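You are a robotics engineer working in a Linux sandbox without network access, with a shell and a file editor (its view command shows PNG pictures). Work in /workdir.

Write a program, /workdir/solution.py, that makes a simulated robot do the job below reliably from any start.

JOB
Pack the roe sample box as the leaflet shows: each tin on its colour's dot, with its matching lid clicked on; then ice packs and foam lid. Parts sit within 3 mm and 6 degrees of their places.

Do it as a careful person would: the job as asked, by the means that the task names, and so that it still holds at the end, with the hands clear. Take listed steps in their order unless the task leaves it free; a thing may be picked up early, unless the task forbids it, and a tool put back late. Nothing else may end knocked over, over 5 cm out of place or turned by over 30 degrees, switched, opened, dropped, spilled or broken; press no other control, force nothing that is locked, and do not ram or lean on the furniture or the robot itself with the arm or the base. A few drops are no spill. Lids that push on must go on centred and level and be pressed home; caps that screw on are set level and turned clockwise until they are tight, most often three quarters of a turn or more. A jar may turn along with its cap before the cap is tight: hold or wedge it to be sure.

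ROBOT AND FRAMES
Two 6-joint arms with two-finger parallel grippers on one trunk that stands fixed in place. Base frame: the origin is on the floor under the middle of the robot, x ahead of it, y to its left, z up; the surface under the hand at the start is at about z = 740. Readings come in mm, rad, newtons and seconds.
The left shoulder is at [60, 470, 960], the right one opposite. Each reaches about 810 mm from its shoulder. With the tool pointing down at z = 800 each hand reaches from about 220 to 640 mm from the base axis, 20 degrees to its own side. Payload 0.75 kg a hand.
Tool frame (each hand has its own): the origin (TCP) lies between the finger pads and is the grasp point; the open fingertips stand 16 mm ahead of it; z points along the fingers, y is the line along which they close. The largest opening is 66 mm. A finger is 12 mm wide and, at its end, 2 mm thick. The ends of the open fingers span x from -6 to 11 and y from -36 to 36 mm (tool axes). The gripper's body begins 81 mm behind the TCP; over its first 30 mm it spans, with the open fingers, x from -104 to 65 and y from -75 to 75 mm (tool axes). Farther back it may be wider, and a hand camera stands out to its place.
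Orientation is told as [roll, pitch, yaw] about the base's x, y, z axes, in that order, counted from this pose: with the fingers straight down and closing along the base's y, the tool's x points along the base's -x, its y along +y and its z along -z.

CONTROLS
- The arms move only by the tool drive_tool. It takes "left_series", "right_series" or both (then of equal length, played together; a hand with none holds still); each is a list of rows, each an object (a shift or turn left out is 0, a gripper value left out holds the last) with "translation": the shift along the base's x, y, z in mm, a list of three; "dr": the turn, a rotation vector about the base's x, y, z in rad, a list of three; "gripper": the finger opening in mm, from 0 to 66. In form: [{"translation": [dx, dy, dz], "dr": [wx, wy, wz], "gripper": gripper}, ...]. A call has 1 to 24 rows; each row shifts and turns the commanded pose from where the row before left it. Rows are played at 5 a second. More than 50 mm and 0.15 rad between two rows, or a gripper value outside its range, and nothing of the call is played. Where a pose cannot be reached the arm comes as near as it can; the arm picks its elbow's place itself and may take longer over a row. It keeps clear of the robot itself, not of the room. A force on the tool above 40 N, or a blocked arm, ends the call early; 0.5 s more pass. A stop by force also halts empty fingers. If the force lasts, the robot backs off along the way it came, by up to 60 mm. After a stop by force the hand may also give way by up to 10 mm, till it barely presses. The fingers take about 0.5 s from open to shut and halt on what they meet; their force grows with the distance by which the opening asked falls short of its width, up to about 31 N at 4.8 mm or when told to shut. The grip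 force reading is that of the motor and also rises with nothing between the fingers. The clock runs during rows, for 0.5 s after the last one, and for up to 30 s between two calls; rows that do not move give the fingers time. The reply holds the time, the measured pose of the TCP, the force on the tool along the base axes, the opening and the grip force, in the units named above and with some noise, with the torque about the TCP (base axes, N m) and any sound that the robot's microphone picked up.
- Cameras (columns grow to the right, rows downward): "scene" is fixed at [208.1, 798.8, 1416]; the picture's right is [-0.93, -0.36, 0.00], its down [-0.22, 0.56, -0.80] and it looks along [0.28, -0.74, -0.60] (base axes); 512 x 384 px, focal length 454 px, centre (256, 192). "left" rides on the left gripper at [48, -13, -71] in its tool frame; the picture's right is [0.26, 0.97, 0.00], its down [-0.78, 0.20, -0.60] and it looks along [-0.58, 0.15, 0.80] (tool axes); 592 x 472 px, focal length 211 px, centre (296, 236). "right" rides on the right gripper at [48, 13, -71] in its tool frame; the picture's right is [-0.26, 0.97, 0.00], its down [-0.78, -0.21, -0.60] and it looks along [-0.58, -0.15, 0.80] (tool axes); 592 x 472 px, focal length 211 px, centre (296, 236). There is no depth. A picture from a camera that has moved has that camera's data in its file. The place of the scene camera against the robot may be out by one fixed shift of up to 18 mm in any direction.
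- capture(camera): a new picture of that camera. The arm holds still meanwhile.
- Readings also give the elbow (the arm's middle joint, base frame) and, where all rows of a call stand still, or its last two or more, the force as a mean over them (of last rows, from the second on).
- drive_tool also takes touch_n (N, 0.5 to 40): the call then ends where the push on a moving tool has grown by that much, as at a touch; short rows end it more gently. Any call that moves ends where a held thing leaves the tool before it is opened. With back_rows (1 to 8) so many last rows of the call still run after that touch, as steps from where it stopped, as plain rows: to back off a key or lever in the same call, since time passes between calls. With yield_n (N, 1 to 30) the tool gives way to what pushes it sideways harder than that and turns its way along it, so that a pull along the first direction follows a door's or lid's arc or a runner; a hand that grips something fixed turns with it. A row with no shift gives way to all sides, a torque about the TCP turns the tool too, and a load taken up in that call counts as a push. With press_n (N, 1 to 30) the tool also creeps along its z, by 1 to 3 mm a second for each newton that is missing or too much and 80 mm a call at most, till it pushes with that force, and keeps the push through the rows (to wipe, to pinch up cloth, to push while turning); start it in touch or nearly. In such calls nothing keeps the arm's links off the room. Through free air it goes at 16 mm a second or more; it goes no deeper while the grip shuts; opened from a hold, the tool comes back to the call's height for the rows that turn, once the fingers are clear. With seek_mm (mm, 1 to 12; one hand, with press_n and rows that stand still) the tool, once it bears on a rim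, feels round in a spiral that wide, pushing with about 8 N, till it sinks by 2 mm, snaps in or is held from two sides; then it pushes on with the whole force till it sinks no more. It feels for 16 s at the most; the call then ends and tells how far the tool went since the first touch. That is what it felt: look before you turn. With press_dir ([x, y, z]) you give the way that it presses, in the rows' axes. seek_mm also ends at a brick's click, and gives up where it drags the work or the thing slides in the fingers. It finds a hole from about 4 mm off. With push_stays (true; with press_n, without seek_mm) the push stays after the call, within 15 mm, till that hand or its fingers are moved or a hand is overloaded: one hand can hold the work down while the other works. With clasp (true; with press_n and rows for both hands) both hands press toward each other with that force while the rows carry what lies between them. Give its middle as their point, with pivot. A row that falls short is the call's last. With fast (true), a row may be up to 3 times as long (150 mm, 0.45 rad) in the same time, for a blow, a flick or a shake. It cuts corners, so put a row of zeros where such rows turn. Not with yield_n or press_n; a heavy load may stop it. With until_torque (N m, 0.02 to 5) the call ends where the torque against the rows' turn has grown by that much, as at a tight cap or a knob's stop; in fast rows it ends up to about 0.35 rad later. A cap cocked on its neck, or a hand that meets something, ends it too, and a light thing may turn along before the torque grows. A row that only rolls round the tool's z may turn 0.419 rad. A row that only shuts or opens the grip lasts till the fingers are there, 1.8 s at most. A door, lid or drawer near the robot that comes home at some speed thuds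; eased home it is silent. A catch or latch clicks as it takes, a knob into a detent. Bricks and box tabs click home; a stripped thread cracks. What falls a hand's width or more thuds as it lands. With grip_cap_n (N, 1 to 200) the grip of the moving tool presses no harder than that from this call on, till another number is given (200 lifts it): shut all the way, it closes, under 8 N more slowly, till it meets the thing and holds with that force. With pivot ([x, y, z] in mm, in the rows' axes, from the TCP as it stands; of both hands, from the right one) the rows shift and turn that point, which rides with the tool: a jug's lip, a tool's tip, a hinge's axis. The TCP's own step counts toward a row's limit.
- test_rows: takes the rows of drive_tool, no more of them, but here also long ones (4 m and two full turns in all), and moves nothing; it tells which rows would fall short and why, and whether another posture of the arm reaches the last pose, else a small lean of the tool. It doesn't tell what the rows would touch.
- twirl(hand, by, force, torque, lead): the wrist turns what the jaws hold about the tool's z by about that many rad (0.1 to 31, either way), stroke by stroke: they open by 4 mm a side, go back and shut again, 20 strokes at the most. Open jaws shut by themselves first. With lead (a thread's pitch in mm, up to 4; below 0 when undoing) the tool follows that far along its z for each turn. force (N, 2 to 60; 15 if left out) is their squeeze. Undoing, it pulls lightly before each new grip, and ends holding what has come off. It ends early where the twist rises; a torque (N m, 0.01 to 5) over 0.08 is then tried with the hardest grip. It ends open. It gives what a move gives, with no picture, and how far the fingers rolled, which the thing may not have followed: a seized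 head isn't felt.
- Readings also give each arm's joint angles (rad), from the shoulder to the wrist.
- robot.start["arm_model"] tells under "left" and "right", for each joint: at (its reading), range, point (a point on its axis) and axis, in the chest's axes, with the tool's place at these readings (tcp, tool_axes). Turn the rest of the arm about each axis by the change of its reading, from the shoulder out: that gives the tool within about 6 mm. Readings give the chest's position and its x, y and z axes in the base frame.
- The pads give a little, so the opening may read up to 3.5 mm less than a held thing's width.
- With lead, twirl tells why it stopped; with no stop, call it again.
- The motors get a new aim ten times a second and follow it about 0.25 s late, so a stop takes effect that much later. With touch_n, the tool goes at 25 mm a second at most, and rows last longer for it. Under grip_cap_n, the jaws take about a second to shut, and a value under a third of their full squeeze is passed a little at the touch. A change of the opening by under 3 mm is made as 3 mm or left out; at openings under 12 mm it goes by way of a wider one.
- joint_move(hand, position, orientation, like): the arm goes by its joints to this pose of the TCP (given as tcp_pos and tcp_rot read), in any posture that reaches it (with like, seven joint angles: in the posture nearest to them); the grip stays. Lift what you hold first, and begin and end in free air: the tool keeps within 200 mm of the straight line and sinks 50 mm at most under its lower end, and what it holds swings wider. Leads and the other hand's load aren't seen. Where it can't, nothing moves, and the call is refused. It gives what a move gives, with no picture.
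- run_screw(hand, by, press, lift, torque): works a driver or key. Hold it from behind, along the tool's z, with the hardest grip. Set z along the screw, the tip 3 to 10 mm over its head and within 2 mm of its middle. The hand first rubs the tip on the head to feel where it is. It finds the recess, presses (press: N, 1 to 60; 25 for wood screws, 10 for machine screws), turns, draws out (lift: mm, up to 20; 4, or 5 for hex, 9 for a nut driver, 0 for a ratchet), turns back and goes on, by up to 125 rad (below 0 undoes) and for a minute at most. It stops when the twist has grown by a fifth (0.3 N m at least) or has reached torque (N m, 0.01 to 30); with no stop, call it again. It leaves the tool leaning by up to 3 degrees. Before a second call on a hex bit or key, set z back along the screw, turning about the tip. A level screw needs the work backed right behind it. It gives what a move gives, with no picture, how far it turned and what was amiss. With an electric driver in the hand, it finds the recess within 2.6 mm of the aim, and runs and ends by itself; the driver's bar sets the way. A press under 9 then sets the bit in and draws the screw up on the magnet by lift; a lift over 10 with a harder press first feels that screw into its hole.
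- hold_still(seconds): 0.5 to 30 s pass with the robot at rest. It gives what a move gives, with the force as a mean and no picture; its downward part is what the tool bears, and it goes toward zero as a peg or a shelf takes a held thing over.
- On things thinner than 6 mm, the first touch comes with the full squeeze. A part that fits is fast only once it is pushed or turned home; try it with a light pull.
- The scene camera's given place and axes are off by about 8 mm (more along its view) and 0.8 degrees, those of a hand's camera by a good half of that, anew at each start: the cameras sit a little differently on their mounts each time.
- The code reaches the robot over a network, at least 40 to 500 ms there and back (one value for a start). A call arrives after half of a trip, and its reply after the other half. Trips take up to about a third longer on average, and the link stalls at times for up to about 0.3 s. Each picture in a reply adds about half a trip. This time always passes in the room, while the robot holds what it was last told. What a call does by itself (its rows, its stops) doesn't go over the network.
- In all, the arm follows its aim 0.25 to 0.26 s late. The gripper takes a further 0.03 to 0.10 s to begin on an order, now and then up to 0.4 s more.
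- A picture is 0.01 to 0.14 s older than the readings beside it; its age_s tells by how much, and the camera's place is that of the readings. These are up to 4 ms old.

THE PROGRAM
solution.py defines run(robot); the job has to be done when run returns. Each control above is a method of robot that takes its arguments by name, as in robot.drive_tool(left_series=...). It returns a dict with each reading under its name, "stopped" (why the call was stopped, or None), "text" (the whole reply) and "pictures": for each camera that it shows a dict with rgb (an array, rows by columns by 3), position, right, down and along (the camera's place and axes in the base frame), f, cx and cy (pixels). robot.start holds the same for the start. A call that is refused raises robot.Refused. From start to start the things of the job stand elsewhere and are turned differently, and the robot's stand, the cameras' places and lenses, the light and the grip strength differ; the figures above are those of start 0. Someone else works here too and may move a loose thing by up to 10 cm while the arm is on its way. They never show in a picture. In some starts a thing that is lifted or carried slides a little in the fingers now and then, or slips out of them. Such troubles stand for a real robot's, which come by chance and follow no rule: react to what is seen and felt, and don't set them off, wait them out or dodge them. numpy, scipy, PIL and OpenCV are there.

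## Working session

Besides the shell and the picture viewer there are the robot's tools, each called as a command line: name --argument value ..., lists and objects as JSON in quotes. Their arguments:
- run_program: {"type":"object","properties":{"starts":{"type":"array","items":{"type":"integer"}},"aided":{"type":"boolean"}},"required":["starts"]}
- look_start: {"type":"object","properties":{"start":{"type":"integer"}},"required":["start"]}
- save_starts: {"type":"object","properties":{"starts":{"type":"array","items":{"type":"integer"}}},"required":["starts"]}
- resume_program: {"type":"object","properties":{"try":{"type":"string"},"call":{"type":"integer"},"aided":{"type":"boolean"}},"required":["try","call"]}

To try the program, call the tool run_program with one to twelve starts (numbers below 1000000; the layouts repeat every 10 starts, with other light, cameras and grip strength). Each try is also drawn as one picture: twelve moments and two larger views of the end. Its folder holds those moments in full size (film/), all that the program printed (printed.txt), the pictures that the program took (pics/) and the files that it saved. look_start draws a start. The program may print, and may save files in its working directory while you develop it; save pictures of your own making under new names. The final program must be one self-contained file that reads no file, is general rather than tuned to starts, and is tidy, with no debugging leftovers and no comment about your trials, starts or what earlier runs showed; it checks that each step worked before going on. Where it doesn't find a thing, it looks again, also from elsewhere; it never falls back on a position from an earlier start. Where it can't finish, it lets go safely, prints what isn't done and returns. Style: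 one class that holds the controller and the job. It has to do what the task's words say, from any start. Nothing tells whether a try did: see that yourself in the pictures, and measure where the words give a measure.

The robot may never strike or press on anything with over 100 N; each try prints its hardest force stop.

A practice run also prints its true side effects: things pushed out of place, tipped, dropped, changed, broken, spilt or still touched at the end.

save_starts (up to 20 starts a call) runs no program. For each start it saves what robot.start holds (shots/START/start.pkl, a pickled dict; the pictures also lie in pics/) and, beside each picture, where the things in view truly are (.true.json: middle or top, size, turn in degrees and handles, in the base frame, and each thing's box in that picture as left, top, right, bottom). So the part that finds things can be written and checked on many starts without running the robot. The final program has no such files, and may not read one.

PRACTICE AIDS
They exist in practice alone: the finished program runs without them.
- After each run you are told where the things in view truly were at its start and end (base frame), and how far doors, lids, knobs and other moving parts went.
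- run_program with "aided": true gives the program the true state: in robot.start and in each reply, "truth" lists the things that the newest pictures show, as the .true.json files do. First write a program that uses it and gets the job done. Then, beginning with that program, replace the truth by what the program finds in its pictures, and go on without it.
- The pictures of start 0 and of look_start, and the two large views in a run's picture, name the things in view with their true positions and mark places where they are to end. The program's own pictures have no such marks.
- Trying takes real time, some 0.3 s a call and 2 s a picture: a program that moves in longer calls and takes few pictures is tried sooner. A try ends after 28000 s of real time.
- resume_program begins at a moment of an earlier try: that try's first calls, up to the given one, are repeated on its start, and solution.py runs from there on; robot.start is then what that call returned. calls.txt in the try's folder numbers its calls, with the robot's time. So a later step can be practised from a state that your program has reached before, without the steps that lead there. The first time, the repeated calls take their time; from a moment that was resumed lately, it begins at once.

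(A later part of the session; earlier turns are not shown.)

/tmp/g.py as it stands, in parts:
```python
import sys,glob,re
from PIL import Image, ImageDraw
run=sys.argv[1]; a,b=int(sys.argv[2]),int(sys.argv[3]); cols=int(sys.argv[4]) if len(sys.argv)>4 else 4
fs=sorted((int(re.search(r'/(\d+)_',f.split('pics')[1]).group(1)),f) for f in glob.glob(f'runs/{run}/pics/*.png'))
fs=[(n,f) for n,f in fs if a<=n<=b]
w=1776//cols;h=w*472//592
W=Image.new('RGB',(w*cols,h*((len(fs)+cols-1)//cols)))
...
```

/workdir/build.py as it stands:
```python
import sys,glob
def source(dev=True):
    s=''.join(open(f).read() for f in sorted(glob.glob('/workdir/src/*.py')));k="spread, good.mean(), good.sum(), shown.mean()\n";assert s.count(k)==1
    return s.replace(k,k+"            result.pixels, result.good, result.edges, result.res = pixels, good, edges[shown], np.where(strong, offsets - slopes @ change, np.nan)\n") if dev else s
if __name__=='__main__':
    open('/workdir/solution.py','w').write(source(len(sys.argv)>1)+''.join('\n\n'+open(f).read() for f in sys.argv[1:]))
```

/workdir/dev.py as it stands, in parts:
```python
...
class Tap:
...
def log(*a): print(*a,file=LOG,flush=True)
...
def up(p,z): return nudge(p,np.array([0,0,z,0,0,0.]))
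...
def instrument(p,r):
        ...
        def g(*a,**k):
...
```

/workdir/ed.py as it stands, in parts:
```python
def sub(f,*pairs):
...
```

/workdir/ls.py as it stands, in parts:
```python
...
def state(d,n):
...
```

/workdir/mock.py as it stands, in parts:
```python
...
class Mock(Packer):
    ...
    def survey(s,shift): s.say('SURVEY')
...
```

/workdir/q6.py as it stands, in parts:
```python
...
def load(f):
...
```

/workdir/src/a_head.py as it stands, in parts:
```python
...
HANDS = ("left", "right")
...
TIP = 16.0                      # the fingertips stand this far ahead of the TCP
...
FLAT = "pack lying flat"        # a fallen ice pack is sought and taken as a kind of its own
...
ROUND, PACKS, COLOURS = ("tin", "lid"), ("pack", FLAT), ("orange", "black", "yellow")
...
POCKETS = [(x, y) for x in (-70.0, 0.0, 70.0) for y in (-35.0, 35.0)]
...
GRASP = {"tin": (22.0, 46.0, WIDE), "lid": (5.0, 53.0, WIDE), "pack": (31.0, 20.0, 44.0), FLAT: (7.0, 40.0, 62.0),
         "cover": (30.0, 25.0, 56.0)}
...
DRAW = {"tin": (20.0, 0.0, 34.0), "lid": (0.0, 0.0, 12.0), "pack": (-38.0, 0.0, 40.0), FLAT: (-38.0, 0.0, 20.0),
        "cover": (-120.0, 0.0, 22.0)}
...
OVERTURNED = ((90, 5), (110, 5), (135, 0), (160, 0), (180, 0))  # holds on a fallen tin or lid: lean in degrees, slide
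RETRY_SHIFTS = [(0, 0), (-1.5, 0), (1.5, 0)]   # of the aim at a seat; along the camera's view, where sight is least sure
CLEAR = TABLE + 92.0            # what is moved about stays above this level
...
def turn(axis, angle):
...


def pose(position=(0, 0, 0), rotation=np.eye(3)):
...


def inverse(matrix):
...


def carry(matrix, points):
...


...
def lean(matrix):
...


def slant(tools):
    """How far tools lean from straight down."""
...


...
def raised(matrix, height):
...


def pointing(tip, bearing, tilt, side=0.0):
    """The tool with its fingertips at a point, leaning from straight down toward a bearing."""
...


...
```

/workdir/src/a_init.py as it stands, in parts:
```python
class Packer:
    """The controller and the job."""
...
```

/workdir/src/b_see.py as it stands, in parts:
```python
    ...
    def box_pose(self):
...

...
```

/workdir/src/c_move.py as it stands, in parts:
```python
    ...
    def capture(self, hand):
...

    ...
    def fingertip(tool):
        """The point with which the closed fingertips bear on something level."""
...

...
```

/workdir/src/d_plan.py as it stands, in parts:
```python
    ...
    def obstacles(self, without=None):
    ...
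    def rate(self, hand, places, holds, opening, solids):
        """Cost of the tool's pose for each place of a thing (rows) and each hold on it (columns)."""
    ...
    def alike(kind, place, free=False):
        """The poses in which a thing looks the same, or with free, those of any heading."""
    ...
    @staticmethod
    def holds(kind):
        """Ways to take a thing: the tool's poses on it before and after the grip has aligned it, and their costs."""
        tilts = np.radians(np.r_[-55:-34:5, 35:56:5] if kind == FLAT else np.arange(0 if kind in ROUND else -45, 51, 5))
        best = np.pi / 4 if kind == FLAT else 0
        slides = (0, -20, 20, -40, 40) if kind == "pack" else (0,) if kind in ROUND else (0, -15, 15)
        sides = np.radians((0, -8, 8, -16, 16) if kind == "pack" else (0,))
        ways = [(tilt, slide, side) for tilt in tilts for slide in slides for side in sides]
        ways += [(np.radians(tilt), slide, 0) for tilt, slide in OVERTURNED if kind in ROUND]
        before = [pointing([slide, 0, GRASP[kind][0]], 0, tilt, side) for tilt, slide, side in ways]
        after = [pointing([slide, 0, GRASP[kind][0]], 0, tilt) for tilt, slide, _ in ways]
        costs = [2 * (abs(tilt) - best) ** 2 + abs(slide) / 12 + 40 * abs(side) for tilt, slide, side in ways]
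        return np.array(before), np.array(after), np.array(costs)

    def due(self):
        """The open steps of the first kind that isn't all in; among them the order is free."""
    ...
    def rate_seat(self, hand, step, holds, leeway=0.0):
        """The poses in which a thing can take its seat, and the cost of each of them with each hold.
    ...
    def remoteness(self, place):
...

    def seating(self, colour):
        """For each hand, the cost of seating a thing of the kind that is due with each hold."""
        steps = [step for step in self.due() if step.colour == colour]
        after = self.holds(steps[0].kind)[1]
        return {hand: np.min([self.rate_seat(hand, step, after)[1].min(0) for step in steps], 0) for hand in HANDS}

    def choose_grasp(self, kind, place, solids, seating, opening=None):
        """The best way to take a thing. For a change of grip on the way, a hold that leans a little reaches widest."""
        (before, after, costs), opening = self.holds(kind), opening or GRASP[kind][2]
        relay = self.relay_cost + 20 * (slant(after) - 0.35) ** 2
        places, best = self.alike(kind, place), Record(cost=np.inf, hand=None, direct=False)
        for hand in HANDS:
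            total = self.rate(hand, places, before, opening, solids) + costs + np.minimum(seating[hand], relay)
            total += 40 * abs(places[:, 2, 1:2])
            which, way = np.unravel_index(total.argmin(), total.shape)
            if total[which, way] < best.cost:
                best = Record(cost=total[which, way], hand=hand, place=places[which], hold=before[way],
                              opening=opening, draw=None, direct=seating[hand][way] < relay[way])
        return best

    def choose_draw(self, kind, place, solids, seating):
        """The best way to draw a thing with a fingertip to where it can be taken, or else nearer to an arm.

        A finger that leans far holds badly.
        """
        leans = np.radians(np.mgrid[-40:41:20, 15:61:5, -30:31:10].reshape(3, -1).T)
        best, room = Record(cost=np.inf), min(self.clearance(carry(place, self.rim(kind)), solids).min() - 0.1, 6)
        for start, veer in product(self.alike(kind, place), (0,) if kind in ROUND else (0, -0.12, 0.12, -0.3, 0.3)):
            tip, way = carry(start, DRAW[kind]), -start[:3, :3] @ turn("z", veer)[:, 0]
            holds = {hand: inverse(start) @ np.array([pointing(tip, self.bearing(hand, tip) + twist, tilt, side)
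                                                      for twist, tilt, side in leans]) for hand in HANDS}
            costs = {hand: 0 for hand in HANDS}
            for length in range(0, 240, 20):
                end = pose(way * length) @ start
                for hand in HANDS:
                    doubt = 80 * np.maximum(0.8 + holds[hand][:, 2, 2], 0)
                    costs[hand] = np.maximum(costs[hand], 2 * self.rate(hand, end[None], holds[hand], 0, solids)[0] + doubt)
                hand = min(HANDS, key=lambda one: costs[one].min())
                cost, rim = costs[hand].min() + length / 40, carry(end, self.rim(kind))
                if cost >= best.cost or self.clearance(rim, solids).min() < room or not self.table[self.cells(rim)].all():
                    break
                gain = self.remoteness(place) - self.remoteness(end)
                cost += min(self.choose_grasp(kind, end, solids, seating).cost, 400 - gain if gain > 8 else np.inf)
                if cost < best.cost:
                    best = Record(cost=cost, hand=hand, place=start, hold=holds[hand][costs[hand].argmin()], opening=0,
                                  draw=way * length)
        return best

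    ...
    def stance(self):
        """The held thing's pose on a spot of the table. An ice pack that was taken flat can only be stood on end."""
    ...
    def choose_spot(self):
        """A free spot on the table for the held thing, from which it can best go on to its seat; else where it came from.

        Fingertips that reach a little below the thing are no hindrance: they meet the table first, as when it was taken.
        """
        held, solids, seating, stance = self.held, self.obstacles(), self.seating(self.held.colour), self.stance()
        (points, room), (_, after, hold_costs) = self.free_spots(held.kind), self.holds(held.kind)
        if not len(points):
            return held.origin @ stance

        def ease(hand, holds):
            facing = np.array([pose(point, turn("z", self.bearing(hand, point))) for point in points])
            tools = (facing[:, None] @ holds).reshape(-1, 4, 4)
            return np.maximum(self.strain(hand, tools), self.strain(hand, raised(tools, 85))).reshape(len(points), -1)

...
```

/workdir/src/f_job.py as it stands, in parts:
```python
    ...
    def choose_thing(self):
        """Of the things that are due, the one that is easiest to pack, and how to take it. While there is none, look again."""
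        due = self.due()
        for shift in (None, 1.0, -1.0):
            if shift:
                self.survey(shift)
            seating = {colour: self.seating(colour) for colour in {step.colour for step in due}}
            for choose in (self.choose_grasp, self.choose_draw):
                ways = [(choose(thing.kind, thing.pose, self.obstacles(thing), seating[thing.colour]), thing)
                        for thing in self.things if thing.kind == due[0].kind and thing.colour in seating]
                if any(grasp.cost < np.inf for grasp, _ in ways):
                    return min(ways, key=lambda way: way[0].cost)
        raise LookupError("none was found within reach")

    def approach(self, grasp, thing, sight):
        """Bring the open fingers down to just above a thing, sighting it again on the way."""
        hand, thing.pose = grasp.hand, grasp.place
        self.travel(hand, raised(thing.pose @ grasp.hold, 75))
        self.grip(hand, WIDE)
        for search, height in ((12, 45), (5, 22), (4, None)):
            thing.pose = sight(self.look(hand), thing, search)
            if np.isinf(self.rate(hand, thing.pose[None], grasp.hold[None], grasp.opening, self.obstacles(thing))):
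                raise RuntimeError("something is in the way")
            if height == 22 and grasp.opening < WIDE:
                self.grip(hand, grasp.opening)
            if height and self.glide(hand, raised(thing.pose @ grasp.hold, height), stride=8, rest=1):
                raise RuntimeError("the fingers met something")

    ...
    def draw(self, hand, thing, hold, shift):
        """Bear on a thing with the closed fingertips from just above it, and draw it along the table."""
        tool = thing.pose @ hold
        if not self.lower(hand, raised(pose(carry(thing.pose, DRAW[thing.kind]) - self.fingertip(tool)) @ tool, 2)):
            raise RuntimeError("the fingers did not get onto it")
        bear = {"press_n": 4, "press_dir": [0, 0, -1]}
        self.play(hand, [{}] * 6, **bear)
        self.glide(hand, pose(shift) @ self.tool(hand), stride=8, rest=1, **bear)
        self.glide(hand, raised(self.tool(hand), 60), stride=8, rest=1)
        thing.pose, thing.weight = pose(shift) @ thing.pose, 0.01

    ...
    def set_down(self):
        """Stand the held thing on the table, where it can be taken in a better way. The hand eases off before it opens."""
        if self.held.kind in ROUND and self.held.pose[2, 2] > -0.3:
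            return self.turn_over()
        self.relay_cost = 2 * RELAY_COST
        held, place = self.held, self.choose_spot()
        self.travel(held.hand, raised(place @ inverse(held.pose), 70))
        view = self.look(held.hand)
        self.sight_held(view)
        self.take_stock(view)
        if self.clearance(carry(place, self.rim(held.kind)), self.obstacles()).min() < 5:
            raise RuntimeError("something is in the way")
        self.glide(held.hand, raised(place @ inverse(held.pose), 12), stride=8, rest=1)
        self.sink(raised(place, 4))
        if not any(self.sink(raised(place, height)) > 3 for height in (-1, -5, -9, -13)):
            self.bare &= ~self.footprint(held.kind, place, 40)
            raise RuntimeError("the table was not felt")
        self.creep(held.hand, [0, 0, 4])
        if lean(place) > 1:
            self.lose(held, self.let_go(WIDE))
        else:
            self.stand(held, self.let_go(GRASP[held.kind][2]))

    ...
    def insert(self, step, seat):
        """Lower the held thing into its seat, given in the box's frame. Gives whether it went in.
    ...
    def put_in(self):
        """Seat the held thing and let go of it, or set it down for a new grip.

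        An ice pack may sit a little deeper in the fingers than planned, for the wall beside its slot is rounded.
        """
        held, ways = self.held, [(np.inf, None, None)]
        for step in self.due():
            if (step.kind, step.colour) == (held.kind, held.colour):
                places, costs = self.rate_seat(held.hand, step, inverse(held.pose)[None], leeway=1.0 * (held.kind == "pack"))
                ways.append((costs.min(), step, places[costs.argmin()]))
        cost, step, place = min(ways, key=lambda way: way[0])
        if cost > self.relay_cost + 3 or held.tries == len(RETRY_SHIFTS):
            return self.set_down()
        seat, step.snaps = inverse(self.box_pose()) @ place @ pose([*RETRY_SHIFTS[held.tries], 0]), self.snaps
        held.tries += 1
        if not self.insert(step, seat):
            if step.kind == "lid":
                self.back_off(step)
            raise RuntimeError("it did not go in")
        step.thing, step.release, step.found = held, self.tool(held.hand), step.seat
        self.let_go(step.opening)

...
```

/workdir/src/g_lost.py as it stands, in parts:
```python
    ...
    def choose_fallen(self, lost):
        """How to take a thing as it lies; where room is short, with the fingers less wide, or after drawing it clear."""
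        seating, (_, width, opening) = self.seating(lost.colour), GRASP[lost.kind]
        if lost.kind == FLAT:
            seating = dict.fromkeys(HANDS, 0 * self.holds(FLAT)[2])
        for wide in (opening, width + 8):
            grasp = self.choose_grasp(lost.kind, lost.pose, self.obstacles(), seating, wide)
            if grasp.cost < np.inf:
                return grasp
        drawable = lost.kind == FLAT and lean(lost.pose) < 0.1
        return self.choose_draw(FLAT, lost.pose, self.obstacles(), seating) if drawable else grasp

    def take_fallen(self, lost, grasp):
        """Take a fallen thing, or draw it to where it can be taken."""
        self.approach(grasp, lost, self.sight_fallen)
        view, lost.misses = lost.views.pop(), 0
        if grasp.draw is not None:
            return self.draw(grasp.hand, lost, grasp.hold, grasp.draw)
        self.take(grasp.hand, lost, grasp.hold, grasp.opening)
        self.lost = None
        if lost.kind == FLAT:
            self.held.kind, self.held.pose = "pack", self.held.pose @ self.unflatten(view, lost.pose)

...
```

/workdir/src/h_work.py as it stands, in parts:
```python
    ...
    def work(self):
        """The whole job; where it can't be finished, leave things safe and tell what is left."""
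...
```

```bash
cd /workdir && tail -3 runs/053_start45414/calls.txt; ls runs/053_start45414/pics | sort -n | tail -40 | tr '\n' ' '; ls x*.py; cat ls.py | head -40; sed -n 80,110p dev.py
```

```text
664 976.0 s drive_tool
665 976.1 s capture
666 981.2 s drive_tool
674_right.json 674_right.png 676_right.json 676_right.png 678_right.json 678_right.png 680_right.json 680_right.png 683_right.json 683_right.png 685_right.json 685_right.png 687_right.json 687_right.png 689_right.json 689_right.png 691_right.json 691_right.png 693_right.json 693_right.png 695_right.json 695_right.png 697_right.json 697_right.png 700_right.json 700_right.png 702_right.json 702_right.png 704_right.json 704_right.png 706_right.json 706_right.png 709_right.json 709_right.png 711_right.json 711_right.png 713_right.json 713_right.png 715_right.json 715_right.png x1.py
x10.py
x11.py
x12.py
x13.py
x14.py
x2.py
x3.py
x4.py
x4b.py
x5.py
x6.py
x7.py
x8.py
x9.py
from q6 import *
def state(d,n):
    p=Packer.__new__(Packer);vars(p).update(pickle.load(gzip.open(glob.glob('/workdir/runs/%s*'%d)[0]+'/states/%s.pkl.gz'%n)));p.grid=GRID;return p
def plan(p,name='v/a.png',extra=()):
    im=np.zeros(p.bare.shape+(3,),np.uint8);im[p.table]=(60,60,0);im[p.bare]=(110,110,20);im[p.leaflet>0]=np.c_[0*p.leaflet[p.leaflet>0],0*p.leaflet[p.leaflet>0],80+p.leaflet[p.leaflet>0]*.6]
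    im[p.footprint('box',p.box_pose())]=200
    for k,P in p.known()+list(extra): im[p.footprint(k,P)]=(0,200,255)
    cv2.imwrite(name,cv2.resize(im[::-1,::-1],None,fx=1.6,fy=1.6))
        d={k:v for k,v in vars(p).items() if k not in('robot','reply','grid','lost') and not isinstance(v,types.FunctionType)}
        V=[Record(**{**{k:x for k,x in vars(v).items() if k not in('masks','boxed')},'rgb':v.rgb.astype(np.float16)}) for v in l.views]
        pickle.dump((d,Record(**{**vars(l),'views':V,'centre':c}),TR[-400:]),gzip.open('lost_%d.pkl.gz'%r.n,'wb',1));cur['mute']=1;return l.kind,l.colour,len(V)
    def lostpost(o,l,c):
        cur['mute']=0;me,P,k=o;c=carry(P,[0,0,22 if k=='cover' else SIZE[k][2]/2]);C=[t for t in TR[-40:] if {'tin':'roe tin','lid':'tin lid','pack':'pack',FLAT:'pack','cover':'box lid'}[k] in t['name'] and (l.colour or '') in t['name']]
        m=min(C[::-1],key=lambda t:np.linalg.norm(t['centre']-c)) if C else None
        return '%s merit %.0f at %s inbox %s lean %.0f true %s'%(k,me,c.round(),carry(inverse(p.box_pose()),c).round(),np.degrees(lean(P)),m and (m['centre'],m['tilt']))
    TR=[]
    def capt(o,h):
        t=r.last.get('truth') or [];TR.extend(t['things'] if isinstance(t,dict) else t)
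    wrapm('capture',post=capt);wrapm('spot_lost',lostpre,lostpost);wrapm('turn_over',lambda:'');wrapm('scour',post=lambda o,l:o);wrapm('lose',lambda t,x:(t.kind,x[:3,3].round()))
    wrapm('approach',lambda g,t,s:'%s hold %.0f op %.0f cost %.1f'%(g.hand,np.degrees(np.arccos(-g.hold[2,2]*.999999)),g.opening,g.cost))
    wrapm('sight_fallen',post=lambda o,v,l,s:'%s %s'%(q(l.kind),(between(l.pose,o)*D).round(1)));wrapm('survey',lambda *a:a)
    wrapm('play',post=lambda o,h,*a,**k:F(h) if o or 'heard' in p.reply['text'] else None)
```

```bash
cd /workdir && python3 /tmp/g.py 053_start45414 650 665 3; cat x12.py | head -40; grep -l "resume\|done=True" x*.py
```

```text
8 (1776, 1416)
def run(robot):
    import traceback,gzip,glob
    d,n,mode=open('/workdir/resume.txt').read().split()
    r=Tap(robot);p=Packer.__new__(Packer);vars(p).update(pickle.load(gzip.open(glob.glob('/workdir/runs/%s*'%d)[0]+'/states/%s.pkl.gz'%n)))
    x,y=np.meshgrid(np.arange(*GRID_X,CELL),np.arange(*GRID_Y,CELL),indexing='ij');p.grid=np.dstack([x,y,0*x]);p.robot=r
    step=min(p.due(),key=lambda s:distance(p.box_pose()@s.seat,p.carrying()));held=p.held;hand=held.hand
    def tell(w):
        T=r.last['truth'];T=T['things'] if isinstance(T,dict) else T;c=(p.box_pose()@step.seat)[:2,3]
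        print(r.n,w,[(t['name'][-7:],t['centre'],t['tilt']) for t in T if np.hypot(*(c-t['centre'][:2]))<30 and 'tin' in t['name']],p.snaps,p.reply[hand+'_wrist_force'],p.reply['stopped'])
    def see():
        try: ok=p.align()
        except RuntimeError: ok='no'
        q=inverse(p.box_pose()@step.seat)@p.carrying();tell('%s %s lean %.0f'%(ok,q[:3,3].round(1),np.degrees(lean(q))))
    see()
    for radius in (0,2,3.5):
        tool, middle = p.tool(hand), between(p.carrying(), p.box_pose() @ step.seat)[:3] * [1, 1, 0]
        circle = [middle + radius * turn("z", angle)[:, 0] for angle in np.arange(9) * np.pi / 4]
        p.follow(hand, [pose(shift) @ tool for shift in circle + [middle]], rest=2, press_n=3, press_dir=[0, 0, -1])
        p.loosen_box();see()
    p.glide(hand,raised(p.tool(hand),30),stride=8,rest=1);see()
x10.py
x11.py
x12.py
x8.py
x9.py
```

View /workdir/v/b.png

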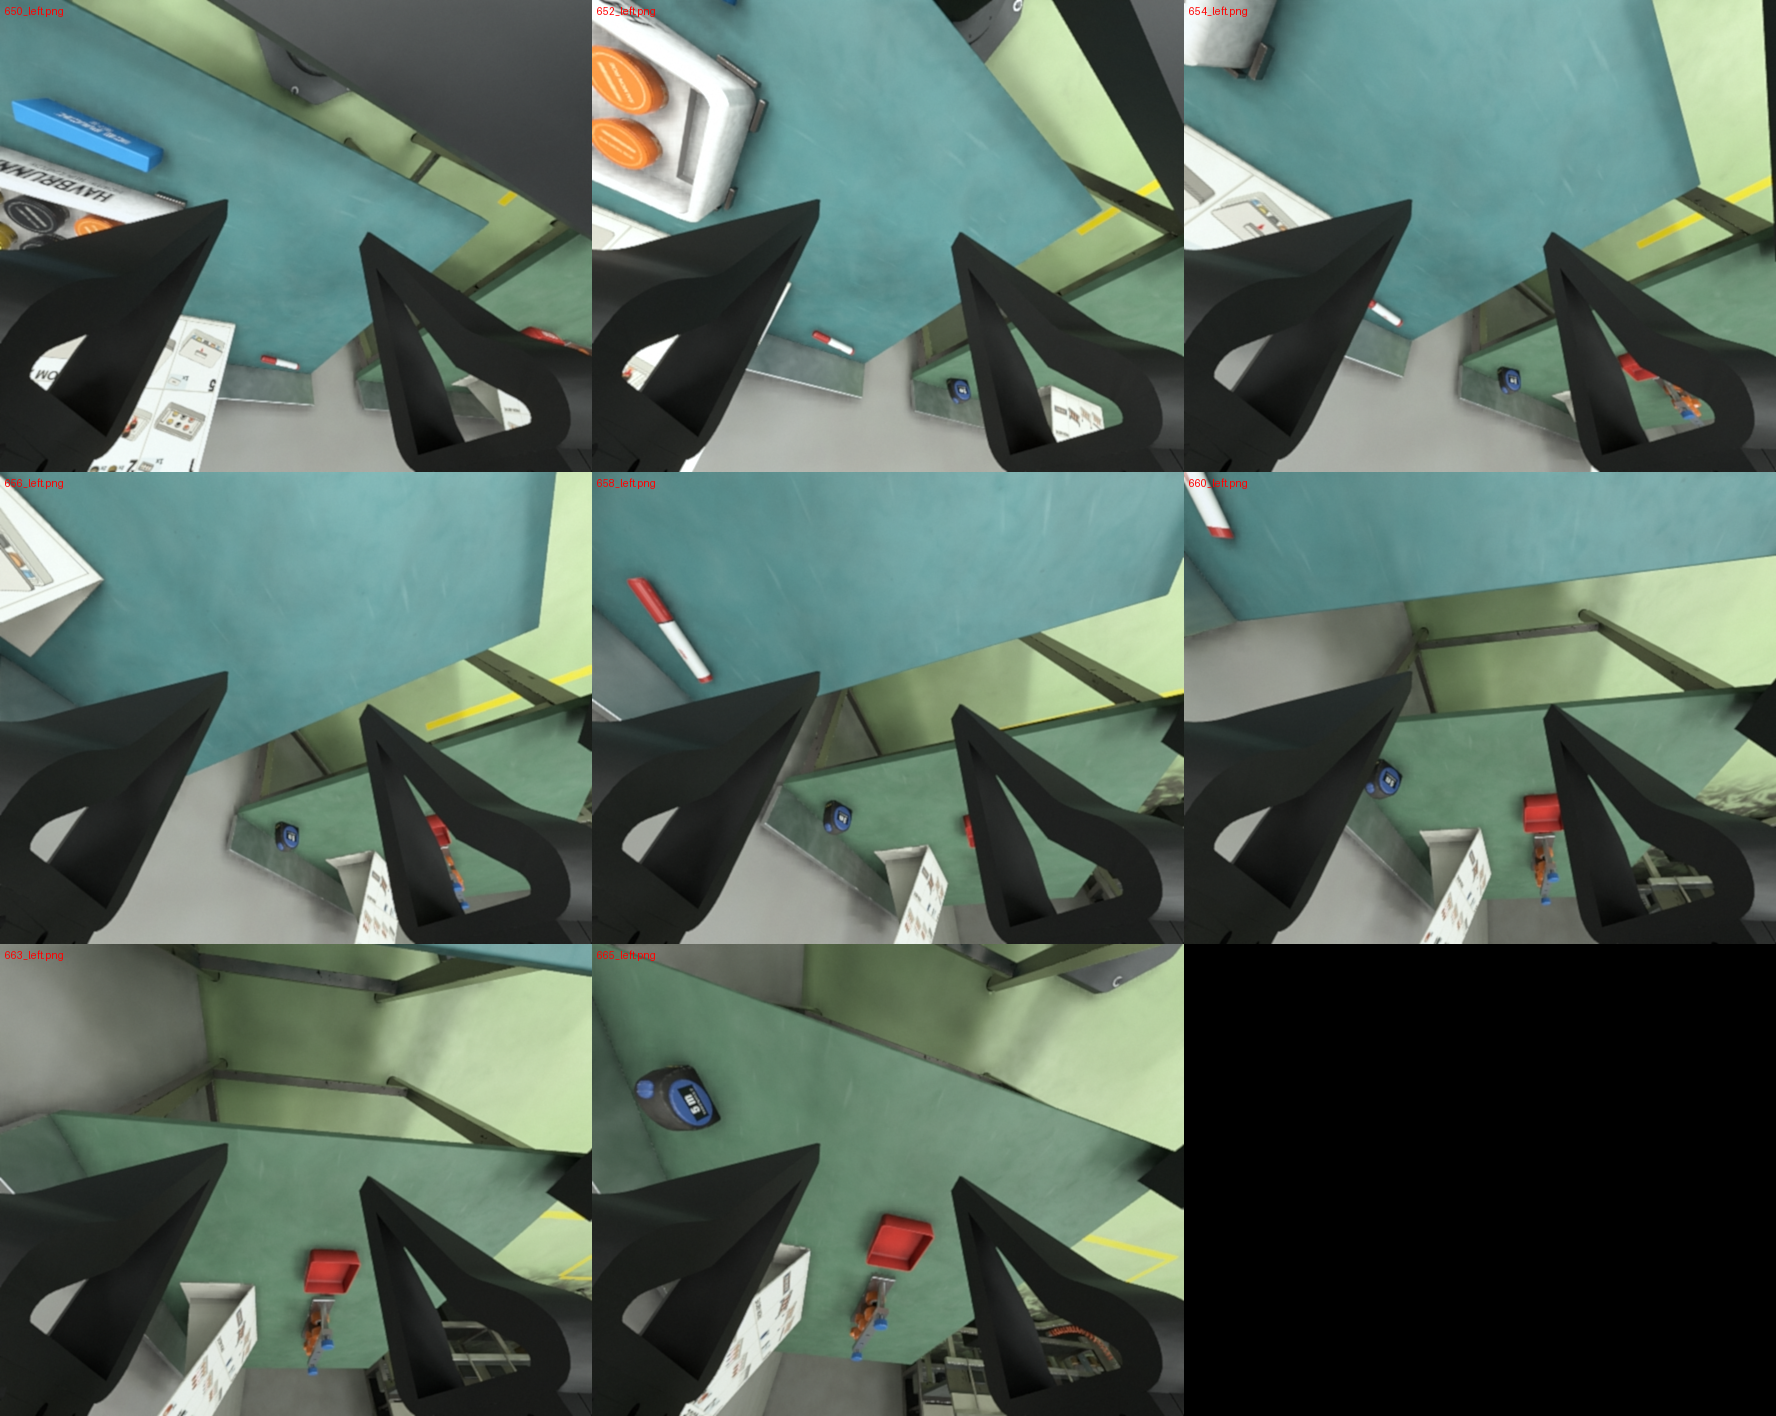

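```bash
cd /workdir && python3 /tmp/g.py 053_start45414 709 715 4
```

```text
4 (1776, 354)
```

View /workdir/v/b.png

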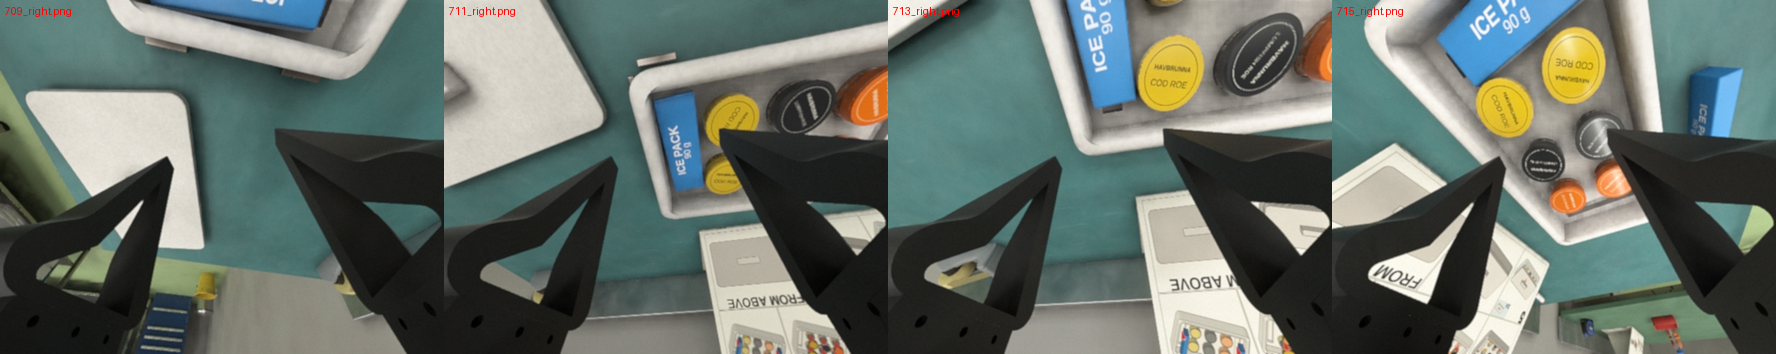

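```bash
cd /workdir && cp -r src keep/src_054 && cat > /tmp/e.py <<'E'
from ed import sub
sub('f_job.py',
("if not self.insert(step, seat):","if not self.insert(step, seat) and (step.kind != \"lid\" or self.snaps == step.snaps):"),
("{colour: self.seating(colour) for colour in {step.colour for step in due}}","{colour: self.seating(due[0].kind, colour) for colour in {step.colour for step in due}}"),
("""            if np.isinf(self.rate(hand, thing.pose[None], grasp.hold[None], grasp.opening, self.obstacles(thing))):
""","""            if np.isinf(self.rate(hand, thing.pose[None], grasp.hold[None], grasp.room, self.obstacles(thing))):
"""),
("raised(pose(carry(thing.pose, DRAW[thing.kind]) - self.fingertip(tool)) @ tool, 2)","raised(pose(carry(tool, [0, 0, TIP]) - self.fingertip(tool)) @ tool, 2)"),
("        if lean(place) > 1:\n","        if lean(place) > 1 or held.kind == FLAT:\n"))
sub('d_plan.py',
('''        ways += [(np.radians(tilt), slide, 0) for tilt, slide in OVERTURNED if kind in ROUND]
''','''        ways += [(np.radians(tilt), slide, 0) for tilt, slide in OVERTURNED if kind in ROUND]
        ways += [(tilt, slide, side) for tilt, slide, side in product(*CRAMPED) if kind == FLAT]
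'''),
('''    def seating(self, colour):
        """For each hand, the cost of seating a thing of the kind that is due with each hold."""
        steps = [step for step in self.due() if step.colour == colour]
        after = self.holds(steps[0].kind)[1]
''','''    def seats_for(self, kind, colour):
        return [step for step in self.due() if (step.kind, step.colour) == (kind, colour)]

    def seating(self, kind, colour):
        """For each hand, the cost of seating a thing with each hold; nil for a thing that has to go to the table anyway."""
        steps, after = self.seats_for(kind, colour), self.holds(kind)[1]
        if not steps:
            return dict.fromkeys(HANDS, np.zeros(len(after)))
'''),
('''    def choose_grasp(self, kind, place, solids, seating, opening=None):
        """The best way to take a thing. For a change of grip on the way, a hold that leans a little reaches widest."""
        (before, after, costs), opening = self.holds(kind), opening or GRASP[kind][2]
''','''    def choose_grasp(self, kind, place, solids, seating, cramp=0):
        """The best way to take a thing. For a change of grip on the way, a hold that leans a little reaches widest.

        At cramp 1 the fingers open less wide; at 2 they may also brush what is beside them.
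        """
        (before, after, costs), opening = self.holds(kind), GRASP[kind][1] + 8 if cramp else GRASP[kind][2]
        room = opening - 6 * (cramp == 2)
'''),
("self.rate(hand, places, before, opening, solids) + costs + np.minimum","self.rate(hand, places, before, room, solids) + costs + np.minimum"),
("opening=opening, draw=None,","opening=opening, room=room, draw=None,"),
('''        A finger that leans far holds badly.
''','''        A finger that leans far holds badly. An ice pack that lies flat along a wall is drawn sideways, as far as it goes.
'''),
('''        for start, veer in product(self.alike(kind, place), (0,) if kind in ROUND else (0, -0.12, 0.12, -0.3, 0.3)):
            tip, way = carry(start, DRAW[kind]), -start[:3, :3] @ turn("z", veer)[:, 0]
''','''        veers = [0] if kind in ROUND else [0, -0.12, 0.12, -0.3, 0.3] + [np.pi / 2] * (kind == FLAT)
        for start, veer in product(self.alike(kind, place), veers):
            sideways = veer > 1
            tip, way = carry(start, np.multiply(DRAW[kind], [not sideways, 1, 1])), -start[:3, :3] @ turn("z", veer)[:, 0]
'''),
("for length in range(0, 240, 20):","for length in range(0, 14, 2) if sideways else range(0, 240, 20):"),
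("self.choose_grasp(kind, end, solids, seating).cost, 400","self.choose_grasp(kind, end, solids, seating, 2 * sideways).cost, 400"),
("""                                  draw=way * length)""","""                                  room=0, draw=way * (length + 8 * sideways))"""),
("""        held, solids, seating, stance = self.held, self.obstacles(), self.seating(self.held.colour), self.stance()
""","""        held, solids, stance = self.held, self.obstacles(), self.stance()
        seating = self.seating(held.kind, held.colour)
"""))
sub('f_job.py',('''        for step in self.due():
            if (step.kind, step.colour) == (held.kind, held.colour):
                places, costs = self.rate_seat(held.hand, step, inverse(held.pose)[None], leeway=1.0 * (held.kind == "pack"))
                ways.append((costs.min(), step, places[costs.argmin()]))
''','''        for step in self.seats_for(held.kind, held.colour):
            places, costs = self.rate_seat(held.hand, step, inverse(held.pose)[None], leeway=1.0 * (held.kind == "pack"))
            ways.append((costs.min(), step, places[costs.argmin()]))
'''))
sub('g_lost.py',
('''        seating, (_, width, opening) = self.seating(lost.colour), GRASP[lost.kind]
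        if lost.kind == FLAT:
            seating = dict.fromkeys(HANDS, 0 * self.holds(FLAT)[2])
        for wide in (opening, width + 8):
            grasp = self.choose_grasp(lost.kind, lost.pose, self.obstacles(), seating, wide)
''','''        seating = self.seating(lost.kind, lost.colour)
        for cramp in range(3):
            grasp = self.choose_grasp(lost.kind, lost.pose, self.obstacles(), seating, cramp)
'''),
('''        """Take a fallen thing, or draw it to where it can be taken."""
''','''        """Take a fallen thing, or draw it to where it can be taken. A flat ice pack that is taken steeply can't be stood up."""
'''),
("        if lost.kind == FLAT:\n            self.held.kind","        if lost.kind == FLAT and slant(grasp.hold) > 0.55:\n            self.held.kind"))
sub('a_head.py',("RETRY_SHIFTS =","CRAMPED = ((-0.3, -0.15, 0, 0.15, 0.3), (0, -15, 15), (-0.24, 0.24))    # holds on a flat ice pack by a wall: tilt, slide, side lean\nRETRY_SHIFTS ="))
E
PYTHONPATH=/workdir:$PYTHONPATH python3 /tmp/e.py; head -12 q6.py; export OMP_NUM_THREADS=1; python3 build.py dev.py x4.py; cat > /tmp/fl.py <<'E'
from ls import *
for d in ('049_start94','049_start92'):
  p=state(d,'first');p.things=[t for t in p.things if t.kind in('cover',)]
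  for s in p.steps[:12]: s.done,s.found=True,s.seat
  print(d,p.box_pose()[:2,3].round())
  for sx in (-1,1):
    for x,y,yaw in ((117,0,0),(120,8,0),(122,-10,.03),(124,0,0),(127,12,0)):
        t=time.time();P=p.box_pose()@pose([sx*x,y,26],turn('z',np.pi/2+yaw));g=p.choose_fallen(Record(kind=FLAT,colour=None,pose=P))
        print(sx*x,y,'inf' if np.isinf(g.cost) else (g.hand,round(g.cost,1),g.opening,g.room,None if g.draw is None else (g.draw@p.box_pose()[:3,:3]).round(1),'slant %.0f'%np.degrees(slant(g.hold))),'%.1fs'%(time.time()-t))
E
PYTHONPATH=/workdir:$PYTHONPATH python3 /tmp/fl.py
```

```text
import gzip,os
from t5 import *
x,y=np.meshgrid(np.arange(*GRID_X,CELL),np.arange(*GRID_Y,CELL),indexing='ij');GRID=np.dstack([x,y,0*x])
NM={'tin':'roe tin','lid':'tin lid','pack':'pack',FLAT:'pack','cover':'box lid'}
def mid(kind,P): return carry(P,[0,0,22 if kind=='cover' else SIZE[kind][2]/2])
def load(f):
    d,lost,TR=pickle.load(gzip.open(f));p=Packer.__new__(Packer);vars(p).update(d);p.grid=GRID;p.lost=lost
    for v in lost.views: v.rgb=v.rgb.astype(np.float32);p.prepare(v)
    K=[mid(k,P) for k,P in p.known() if k==lost.kind];C=[t for t in TR[-50:] if NM[lost.kind] in t['name'] and (lost.colour or '') in t['name'] and all(np.linalg.norm(k-t['centre'])>17 for k in K)]
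    return p,lost,C[-1] if C else None
def files(args):
    out=[]
049_start94 [ 495. -297.]
-117 0 ('right', np.float64(15.5), 48.0, 42.0, None, 'slant 14') 0.1s
-120 8 ('right', np.float64(15.2), 48.0, 42.0, None, 'slant 22') 0.1s
-122 -10 ('right', np.float64(16.9), 0, 0, array([10. ,  0.3,  0. ]), 'slant 15') 2.8s
-124 0 ('right', np.float64(16.3), 0, 0, array([12., -0.,  0.]), 'slant 18') 2.8s
-127 12 ('right', np.float64(18.0), 0, 0, array([14., -0.,  0.]), 'slant 25') 4.5s
117 0 ('right', np.float64(15.5), 48.0, 42.0, None, 'slant 14') 0.0s
120 8 ('right', np.float64(15.2), 48.0, 42.0, None, 'slant 22') 0.0s
122 -10 ('right', np.float64(17.1), 0, 0, array([-10. ,  -0.3,   0. ]), 'slant 18') 2.0s
124 0 ('right', np.float64(16.5), 0, 0, array([-12.,   0.,   0.]), 'slant 18') 1.8s
127 12 ('right', np.float64(18.2), 0, 0, array([-14.,   0.,   0.]), 'slant 25') 2.0s
049_start92 [543. -48.]
-117 0 inf 2.7s
-120 8 ('left', np.float64(384.8), 0, 0, array([ -5.9, -19.1,   0. ]), 'slant 18') 2.5s
-122 -10 inf 2.3s
-124 0 inf 2.0s
-127 12 ('left', np.float64(387.9), 0, 0, array([ -0., -20.,   0.]), 'slant 25') 2.0s
117 0 inf 1.6s
120 8 ('right', np.float64(15.9), 48.0, 42.0, None, 'slant 22') 0.0s
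122 -10 ('right', np.float64(19.2), 0, 0, array([-10. ,  -0.3,   0. ]), 'slant 25') 1.7s
124 0 inf 1.8s
127 12 ('right', np.float64(385.4), 0, 0, array([ -0., -20.,   0.]), 'slant 18') 1.8s
```

```bash
cd /workdir && export OMP_NUM_THREADS=1; cat > /tmp/fl2.py <<'E'
from ls import *
for d in ('049_start92','049_start93','048_start90','049_start95','049_start97','049_start99'):
  p=state(d,'first');p.things=[t for t in p.things if t.kind in('cover',)]
  for s in p.steps[:12]: s.done,s.found=True,s.seat
  print(d,p.box_pose()[:2,3].round())
  for sx in (-1,1):
    P=p.box_pose()@pose([sx*118,0,26],turn('z',np.pi/2));out=[]
    for h,side in ((7,.24),(9,.24),(9,.32),(11,.32),(11,.4)):
        W=[(t,sl,s*side) for t in np.arange(-5,6)*.15 for sl in (0,-15,15,-30,30) for s in (-1,1)]
        H=np.array([pointing([sl,0,h],0,t,s) for t,sl,s in W]);C=np.min([p.rate(hand,p.alike(FLAT,P),H,42,p.obstacles()).min(0) for hand in HANDS],0)
        k=C.argmin();out.append('h%d s%.2f n%d %.1f (%.2f %d)'%(h,side,np.isfinite(C).sum(),C[k],W[k][0],W[k][1]))
    print(' ',sx,round(p.remoteness(P)),' | '.join(out))
E
PYTHONPATH=/workdir:$PYTHONPATH python3 /tmp/fl2.py
```

```text
049_start92 [543. -48.]
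  -1 627 h7 s0.24 n0 inf (-0.75 0) | h9 s0.24 n0 inf (-0.75 0) | h9 s0.32 n0 inf (-0.75 0) | h11 s0.32 n0 inf (-0.75 0) | h11 s0.40 n0 inf (-0.75 0)
  1 571 h7 s0.24 n0 inf (-0.75 0) | h9 s0.24 n2 6.2 (0.15 0) | h9 s0.32 n0 inf (-0.75 0) | h11 s0.32 n0 inf (-0.75 0) | h11 s0.40 n0 inf (-0.75 0)
049_start93 [491.  -1.]
  -1 557 h7 s0.24 n0 inf (-0.75 0) | h9 s0.24 n2 5.8 (0.15 0) | h9 s0.32 n0 inf (-0.75 0) | h11 s0.32 n0 inf (-0.75 0) | h11 s0.40 n0 inf (-0.75 0)
  1 555 h7 s0.24 n2 9.8 (0.00 0) | h9 s0.24 n2 5.7 (0.15 0) | h9 s0.32 n0 inf (-0.75 0) | h11 s0.32 n0 inf (-0.75 0) | h11 s0.40 n0 inf (-0.75 0)
048_start90 [ 490. -101.]
  -1 625 h7 s0.24 n0 inf (-0.75 0) | h9 s0.24 n0 inf (-0.75 0) | h9 s0.32 n0 inf (-0.75 0) | h11 s0.32 n0 inf (-0.75 0) | h11 s0.40 n0 inf (-0.75 0)
  1 498 h7 s0.24 n2 4.8 (0.00 0) | h9 s0.24 n6 2.7 (0.00 0) | h9 s0.32 n0 inf (-0.75 0) | h11 s0.32 n2 3.8 (0.00 0) | h11 s0.40 n0 inf (-0.75 0)
049_start95 [ 535. -142.]
  -1 651 h7 s0.24 n0 inf (-0.75 0) | h9 s0.24 n0 inf (-0.75 0) | h9 s0.32 n0 inf (-0.75 0) | h11 s0.32 n0 inf (-0.75 0) | h11 s0.40 n0 inf (-0.75 0)
  1 520 h7 s0.24 n2 5.1 (0.00 0) | h9 s0.24 n6 3.0 (0.00 0) | h9 s0.32 n0 inf (-0.75 0) | h11 s0.32 n2 4.1 (0.00 0) | h11 s0.40 n0 inf (-0.75 0)
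049_start97 [499. -57.]
  -1 601 h7 s0.24 n0 inf (-0.75 0) | h9 s0.24 n0 inf (-0.75 0) | h9 s0.32 n0 inf (-0.75 0) | h11 s0.32 n0 inf (-0.75 0) | h11 s0.40 n0 inf (-0.75 0)
  1 528 h7 s0.24 n2 5.7 (0.00 0) | h9 s0.24 n6 3.6 (0.00 0) | h9 s0.32 n0 inf (-0.75 0) | h11 s0.32 n2 5.1 (0.00 0) | h11 s0.40 n0 inf (-0.75 0)
049_start99 [ 545. -152.]
  -1 653 h7 s0.24 n0 inf (-0.75 0) | h9 s0.24 n0 inf (-0.75 0) | h9 s0.32 n0 inf (-0.75 0) | h11 s0.32 n0 inf (-0.75 0) | h11 s0.40 n0 inf (-0.75 0)
  1 525 h7 s0.24 n2 5.2 (0.00 0) | h9 s0.24 n6 3.1 (0.00 0) | h9 s0.32 n0 inf (-0.75 0) | h11 s0.32 n2 4.3 (0.00 0) | h11 s0.40 n0 inf (-0.75 0)
```

```bash
cd /workdir && export OMP_NUM_THREADS=1; cat > /tmp/fl2.py <<'E'
from ls import *
from collections import Counter
for d in ('049_start92','049_start93','048_start90','049_start95','049_start97','049_start99','049_start96'):
  p=state(d,'first');p.things=[t for t in p.things if t.kind in('cover',)]
  for s in p.steps[:12]: s.done,s.found=True,s.seat
  for sx in (-1,1):
    P=p.box_pose()@pose([sx*118,0,26],turn('z',np.pi/2));out=[]
    for h,side in ((10,.12),(10,.18),(10,.24),(12,.12),(12,.18),(12,.24)):
        W=[(t,sl,s*side) for t in np.arange(-5,6)*.12 for sl in range(-20,21,4) for s in (-1,1)]
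        H=np.array([pointing([sl,0,h],0,t,s) for t,sl,s in W]);C=np.min([p.rate(hand,p.alike(FLAT,P),H,42,p.obstacles()).min(0) for hand in HANDS],0)
        k=C.argmin();out.append('n%3d %4.1f (%5.2f %3d)'%(np.isfinite(C).sum(),C[k],W[k][0],W[k][1]))
    print(sx,round(p.remoteness(P)),' | '.join(out))
E
PYTHONPATH=/workdir:$PYTHONPATH python3 /tmp/fl2.py
```

```text
-1 627 n  0  inf (-0.60 -20) | n  0  inf (-0.60 -20) | n  0  inf (-0.60 -20) | n  0  inf (-0.60 -20) | n  2  8.5 ( 0.48  12) | n  0  inf (-0.60 -20)
1 571 n 18  4.7 ( 0.24   0) | n 16  3.7 ( 0.24   4) | n 12  4.4 ( 0.48  12) | n 26  4.7 ( 0.24   0) | n 22  3.4 ( 0.36   4) | n 18  3.8 ( 0.24   4)
-1 557 n 24  4.6 ( 0.24   0) | n 22  3.6 ( 0.24   4) | n 12  4.5 ( 0.48  12) | n 32  4.6 ( 0.24   0) | n 28  3.4 ( 0.36   4) | n 18  3.6 ( 0.24   4)
1 555 n 24  4.6 ( 0.24   0) | n 22  3.5 ( 0.24   4) | n 12  4.5 ( 0.48  12) | n 32  4.6 ( 0.24   0) | n 30  3.4 ( 0.36   4) | n 18  3.5 ( 0.24   4)
-1 625 n  0  inf (-0.60 -20) | n  8  6.6 ( 0.36   4) | n  8  5.2 ( 0.48  12) | n  6  8.0 ( 0.36   4) | n 10  5.3 ( 0.36   4) | n 14  4.8 ( 0.48  12)
1 498 n 34  3.8 ( 0.00   0) | n 38  2.7 ( 0.00   0) | n 24  2.2 ( 0.00   0) | n 50  3.8 ( 0.00  -4) | n 48  2.7 ( 0.00   0) | n 36  2.2 ( 0.00   0)
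-1 651 n  0  inf (-0.60 -20) | n  8  6.4 ( 0.36   4) | n  8  5.0 ( 0.48  12) | n  6  7.6 ( 0.36   4) | n 10  5.1 ( 0.36   4) | n 14  4.7 ( 0.48  12)
1 520 n 31  3.9 ( 0.00  -4) | n 32  2.8 ( 0.12   0) | n 24  2.5 ( 0.00   0) | n 41  3.9 ( 0.00  -4) | n 42  2.8 ( 0.12   0) | n 30  2.5 ( 0.00   0)
-1 601 n  6  7.3 ( 0.24   0) | n  6  6.7 ( 0.36   4) | n  2  6.0 ( 0.48  12) | n 12  6.2 ( 0.36   4) | n  8  5.4 ( 0.36   4) | n  6  5.7 ( 0.48  12)
1 528 n 34  4.1 ( 0.12   0) | n 30  3.0 ( 0.12   0) | n 18  3.2 ( 0.00   0) | n 44  4.1 ( 0.12  -4) | n 40  3.0 ( 0.12   0) | n 24  2.8 ( 0.24   4)
-1 653 n  0  inf (-0.60 -20) | n  6  6.5 ( 0.36   4) | n  8  5.1 ( 0.48  12) | n  6  7.7 ( 0.36   4) | n  8  5.2 ( 0.36   4) | n 14  4.7 ( 0.48  12)
1 525 n 28  4.0 ( 0.12   0) | n 29  2.8 ( 0.12   0) | n 22  2.7 ( 0.00   0) | n 37  4.0 ( 0.12  -4) | n 39  2.8 ( 0.12   0) | n 28  2.6 ( 0.00   0)
-1 631 n  0  inf (-0.60 -20) | n  0  inf (-0.60 -20) | n  0  inf (-0.60 -20) | n  0  inf (-0.60 -20) | n  2  9.8 ( 0.48  12) | n  0  inf (-0.60 -20)
1 569 n 20  4.7 ( 0.24   0) | n 18  3.7 ( 0.24   4) | n 12  4.4 ( 0.48  12) | n 28  4.7 ( 0.24   0) | n 24  3.4 ( 0.36   4) | n 18  3.7 ( 0.24   4)
```

```bash
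cd /workdir && cat > /tmp/e.py <<'E'
from ed import sub
sub('d_plan.py',
('''    def holds(kind):
        """Ways to take a thing: the tool's poses on it before and after the grip has aligned it, and their costs."""
''','''    def holds(kind, cramp=0):
        """Ways to take a thing: the tool's poses on it before and after the grip has aligned it, and their costs.

        An ice pack that lies flat along a wall of the box is taken steeply, with the hand leaning away from the wall.
        """
'''),
('''        ways = [(tilt, slide, side) for tilt in tilts for slide in slides for side in sides]
        ways += [(np.radians(tilt), slide, 0) for tilt, slide in OVERTURNED if kind in ROUND]
        ways += [(tilt, slide, side) for tilt, slide, side in product(*CRAMPED) if kind == FLAT]
        before = [pointing([slide, 0, GRASP[kind][0]], 0, tilt, side) for tilt, slide, side in ways]
        after = [pointing([slide, 0, GRASP[kind][0]], 0, tilt) for tilt, slide, _ in ways]
        costs = [2 * (abs(tilt) - best) ** 2 + abs(slide) / 12 + 40 * abs(side) for tilt, slide, side in ways]
''','''        ways = list(product(tilts, slides, sides, [GRASP[kind][0]]))
        ways += [(np.radians(tilt), slide, 0, GRASP[kind][0]) for tilt, slide in OVERTURNED if kind in ROUND]
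        if kind == FLAT and cramp:
            ways += product(np.linspace(-0.48, 0.48, 9), range(-24, 25, 4), (-0.18, 0.18), [12])
        before = [pointing([slide, 0, height], 0, tilt, side) for tilt, slide, side, height in ways]
        after = [pointing([slide, 0, height], 0, tilt) for tilt, slide, _, height in ways]
        costs = [2 * (abs(tilt) - best) ** 2 + abs(slide) / 12 + 40 * abs(side) for tilt, slide, side, _ in ways]
'''),
("dict.fromkeys(HANDS, np.zeros(len(after)))","dict.fromkeys(HANDS, 0.0)"),
("= self.holds(kind), GRASP[kind][1] + 8 if","= self.holds(kind, cramp), GRASP[kind][1] + 8 if"),
("direct=seating[hand][way] < relay[way])","direct=(seating[hand] < relay)[way])"))
sub('a_head.py',("CRAMPED = ((-0.3, -0.15, 0, 0.15, 0.3), (0, -15, 15), (-0.24, 0.24))    # holds on a flat ice pack by a wall: tilt, slide, side lean\n",""))
E
PYTHONPATH=/workdir:$PYTHONPATH python3 /tmp/e.py; export OMP_NUM_THREADS=1; python3 build.py dev.py x4.py; PYTHONPATH=/workdir:$PYTHONPATH python3 /tmp/fl.py
cat > x15.py <<'E'
def run(robot):
    import traceback
    r=Tap(robot)
    pics={h:r.capture(camera=h)['pictures'][h] for h in HANDS}
    r.start={**pickle.load(open('/workdir/shots/45414/start.pkl','rb')),**r.last,'pictures':pics}
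    p=Packer(r);instrument(p,r)
    fb=p.find_box
    def find_box(views):
        try: return fb(views)
        except RuntimeError as e:
            print(e);p.dots=dict(zip(POCKETS,COLOURS*2));return []
    p.find_box=find_box
    try:
        p.survey(0)
        for s in p.steps[:12]: s.done,s.found=True,s.seat
        print([(t.kind,t.pose[:2,3].round()) for t in p.things],p.box_pose()[:2,3])
        p.things=[t for t in p.things if t.kind not in ROUND]
        x=-122 if p.box_pose()[1,0]>0 else 122
        P=p.box_pose()@pose([x,0,26],turn('z',np.pi/2))
        p.lost=Record(kind='pack',colour=None,origin=pose([350,-400,740]),pose=P,views=[],misses=0,tries=0)
        p.work()
    except Exception as e: log(traceback.format_exc());print(r.n,repr(e))
    print(r.n,'done',sum(s.done for s in p.steps))
E
python3 build.py dev.py x15.py
```

```text
049_start94 [ 495. -297.]
-117 0 ('right', np.float64(13.2), 48.0, 48.0, None, 'slant 10') 0.1s
-120 8 ('right', np.float64(13.3), 48.0, 42.0, None, 'slant 10') 0.1s
-122 -10 ('right', np.float64(12.9), 0, 0, array([12. ,  0.4,  0. ]), 'slant 15') 1.8s
-124 0 ('right', np.float64(11.9), 0, 0, array([16., -0.,  0.]), 'slant 18') 1.8s
-127 12 ('right', np.float64(12.3), 0, 0, array([18., -0.,  0.]), 'slant 18') 1.9s
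117 0 ('right', np.float64(13.2), 48.0, 48.0, None, 'slant 10') 0.1s
120 8 ('right', np.float64(13.3), 48.0, 42.0, None, 'slant 10') 0.1s
122 -10 ('right', np.float64(12.3), 0, 0, array([-12. ,  -0.4,   0. ]), 'slant 18') 1.5s
124 0 ('right', np.float64(12.1), 0, 0, array([-16.,   0.,   0.]), 'slant 18') 1.5s
127 12 ('right', np.float64(12.6), 0, 0, array([-18.,   0.,   0.]), 'slant 25') 1.6s
049_start92 [543. -48.]
-117 0 ('left', np.float64(17.0), 48.0, 42.0, None, 'slant 29') 0.1s
-120 8 ('left', np.float64(18.3), 0, 0, array([10., -0.,  0.]), 'slant 36') 2.0s
-122 -10 ('left', np.float64(20.0), 0, 0, array([12. ,  0.4,  0. ]), 'slant 33') 2.4s
-124 0 ('left', np.float64(18.9), 0, 0, array([16., -0.,  0.]), 'slant 36') 2.5s
-127 12 ('left', np.float64(19.2), 0, 0, array([16., -0.,  0.]), 'slant 36') 3.0s
117 0 ('right', np.float64(10.9), 48.0, 42.0, None, 'slant 23') 0.2s
120 8 ('right', np.float64(18.4), 48.0, 42.0, None, 'slant 10') 0.1s
122 -10 ('right', np.float64(14.0), 0, 0, array([-12. ,  -0.4,   0. ]), 'slant 25') 2.4s
124 0 ('right', np.float64(13.0), 0, 0, array([-16.,   0.,   0.]), 'slant 25') 2.6s
127 12 ('right', np.float64(13.1), 0, 0, array([-18.,   0.,   0.]), 'slant 32') 3.1s
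```

save_starts --starts '[45414]'

```text
shots/45414: start.pkl, pics/000_scene.true.json, pics/000_right.true.json, pics/000_left.true.json
```

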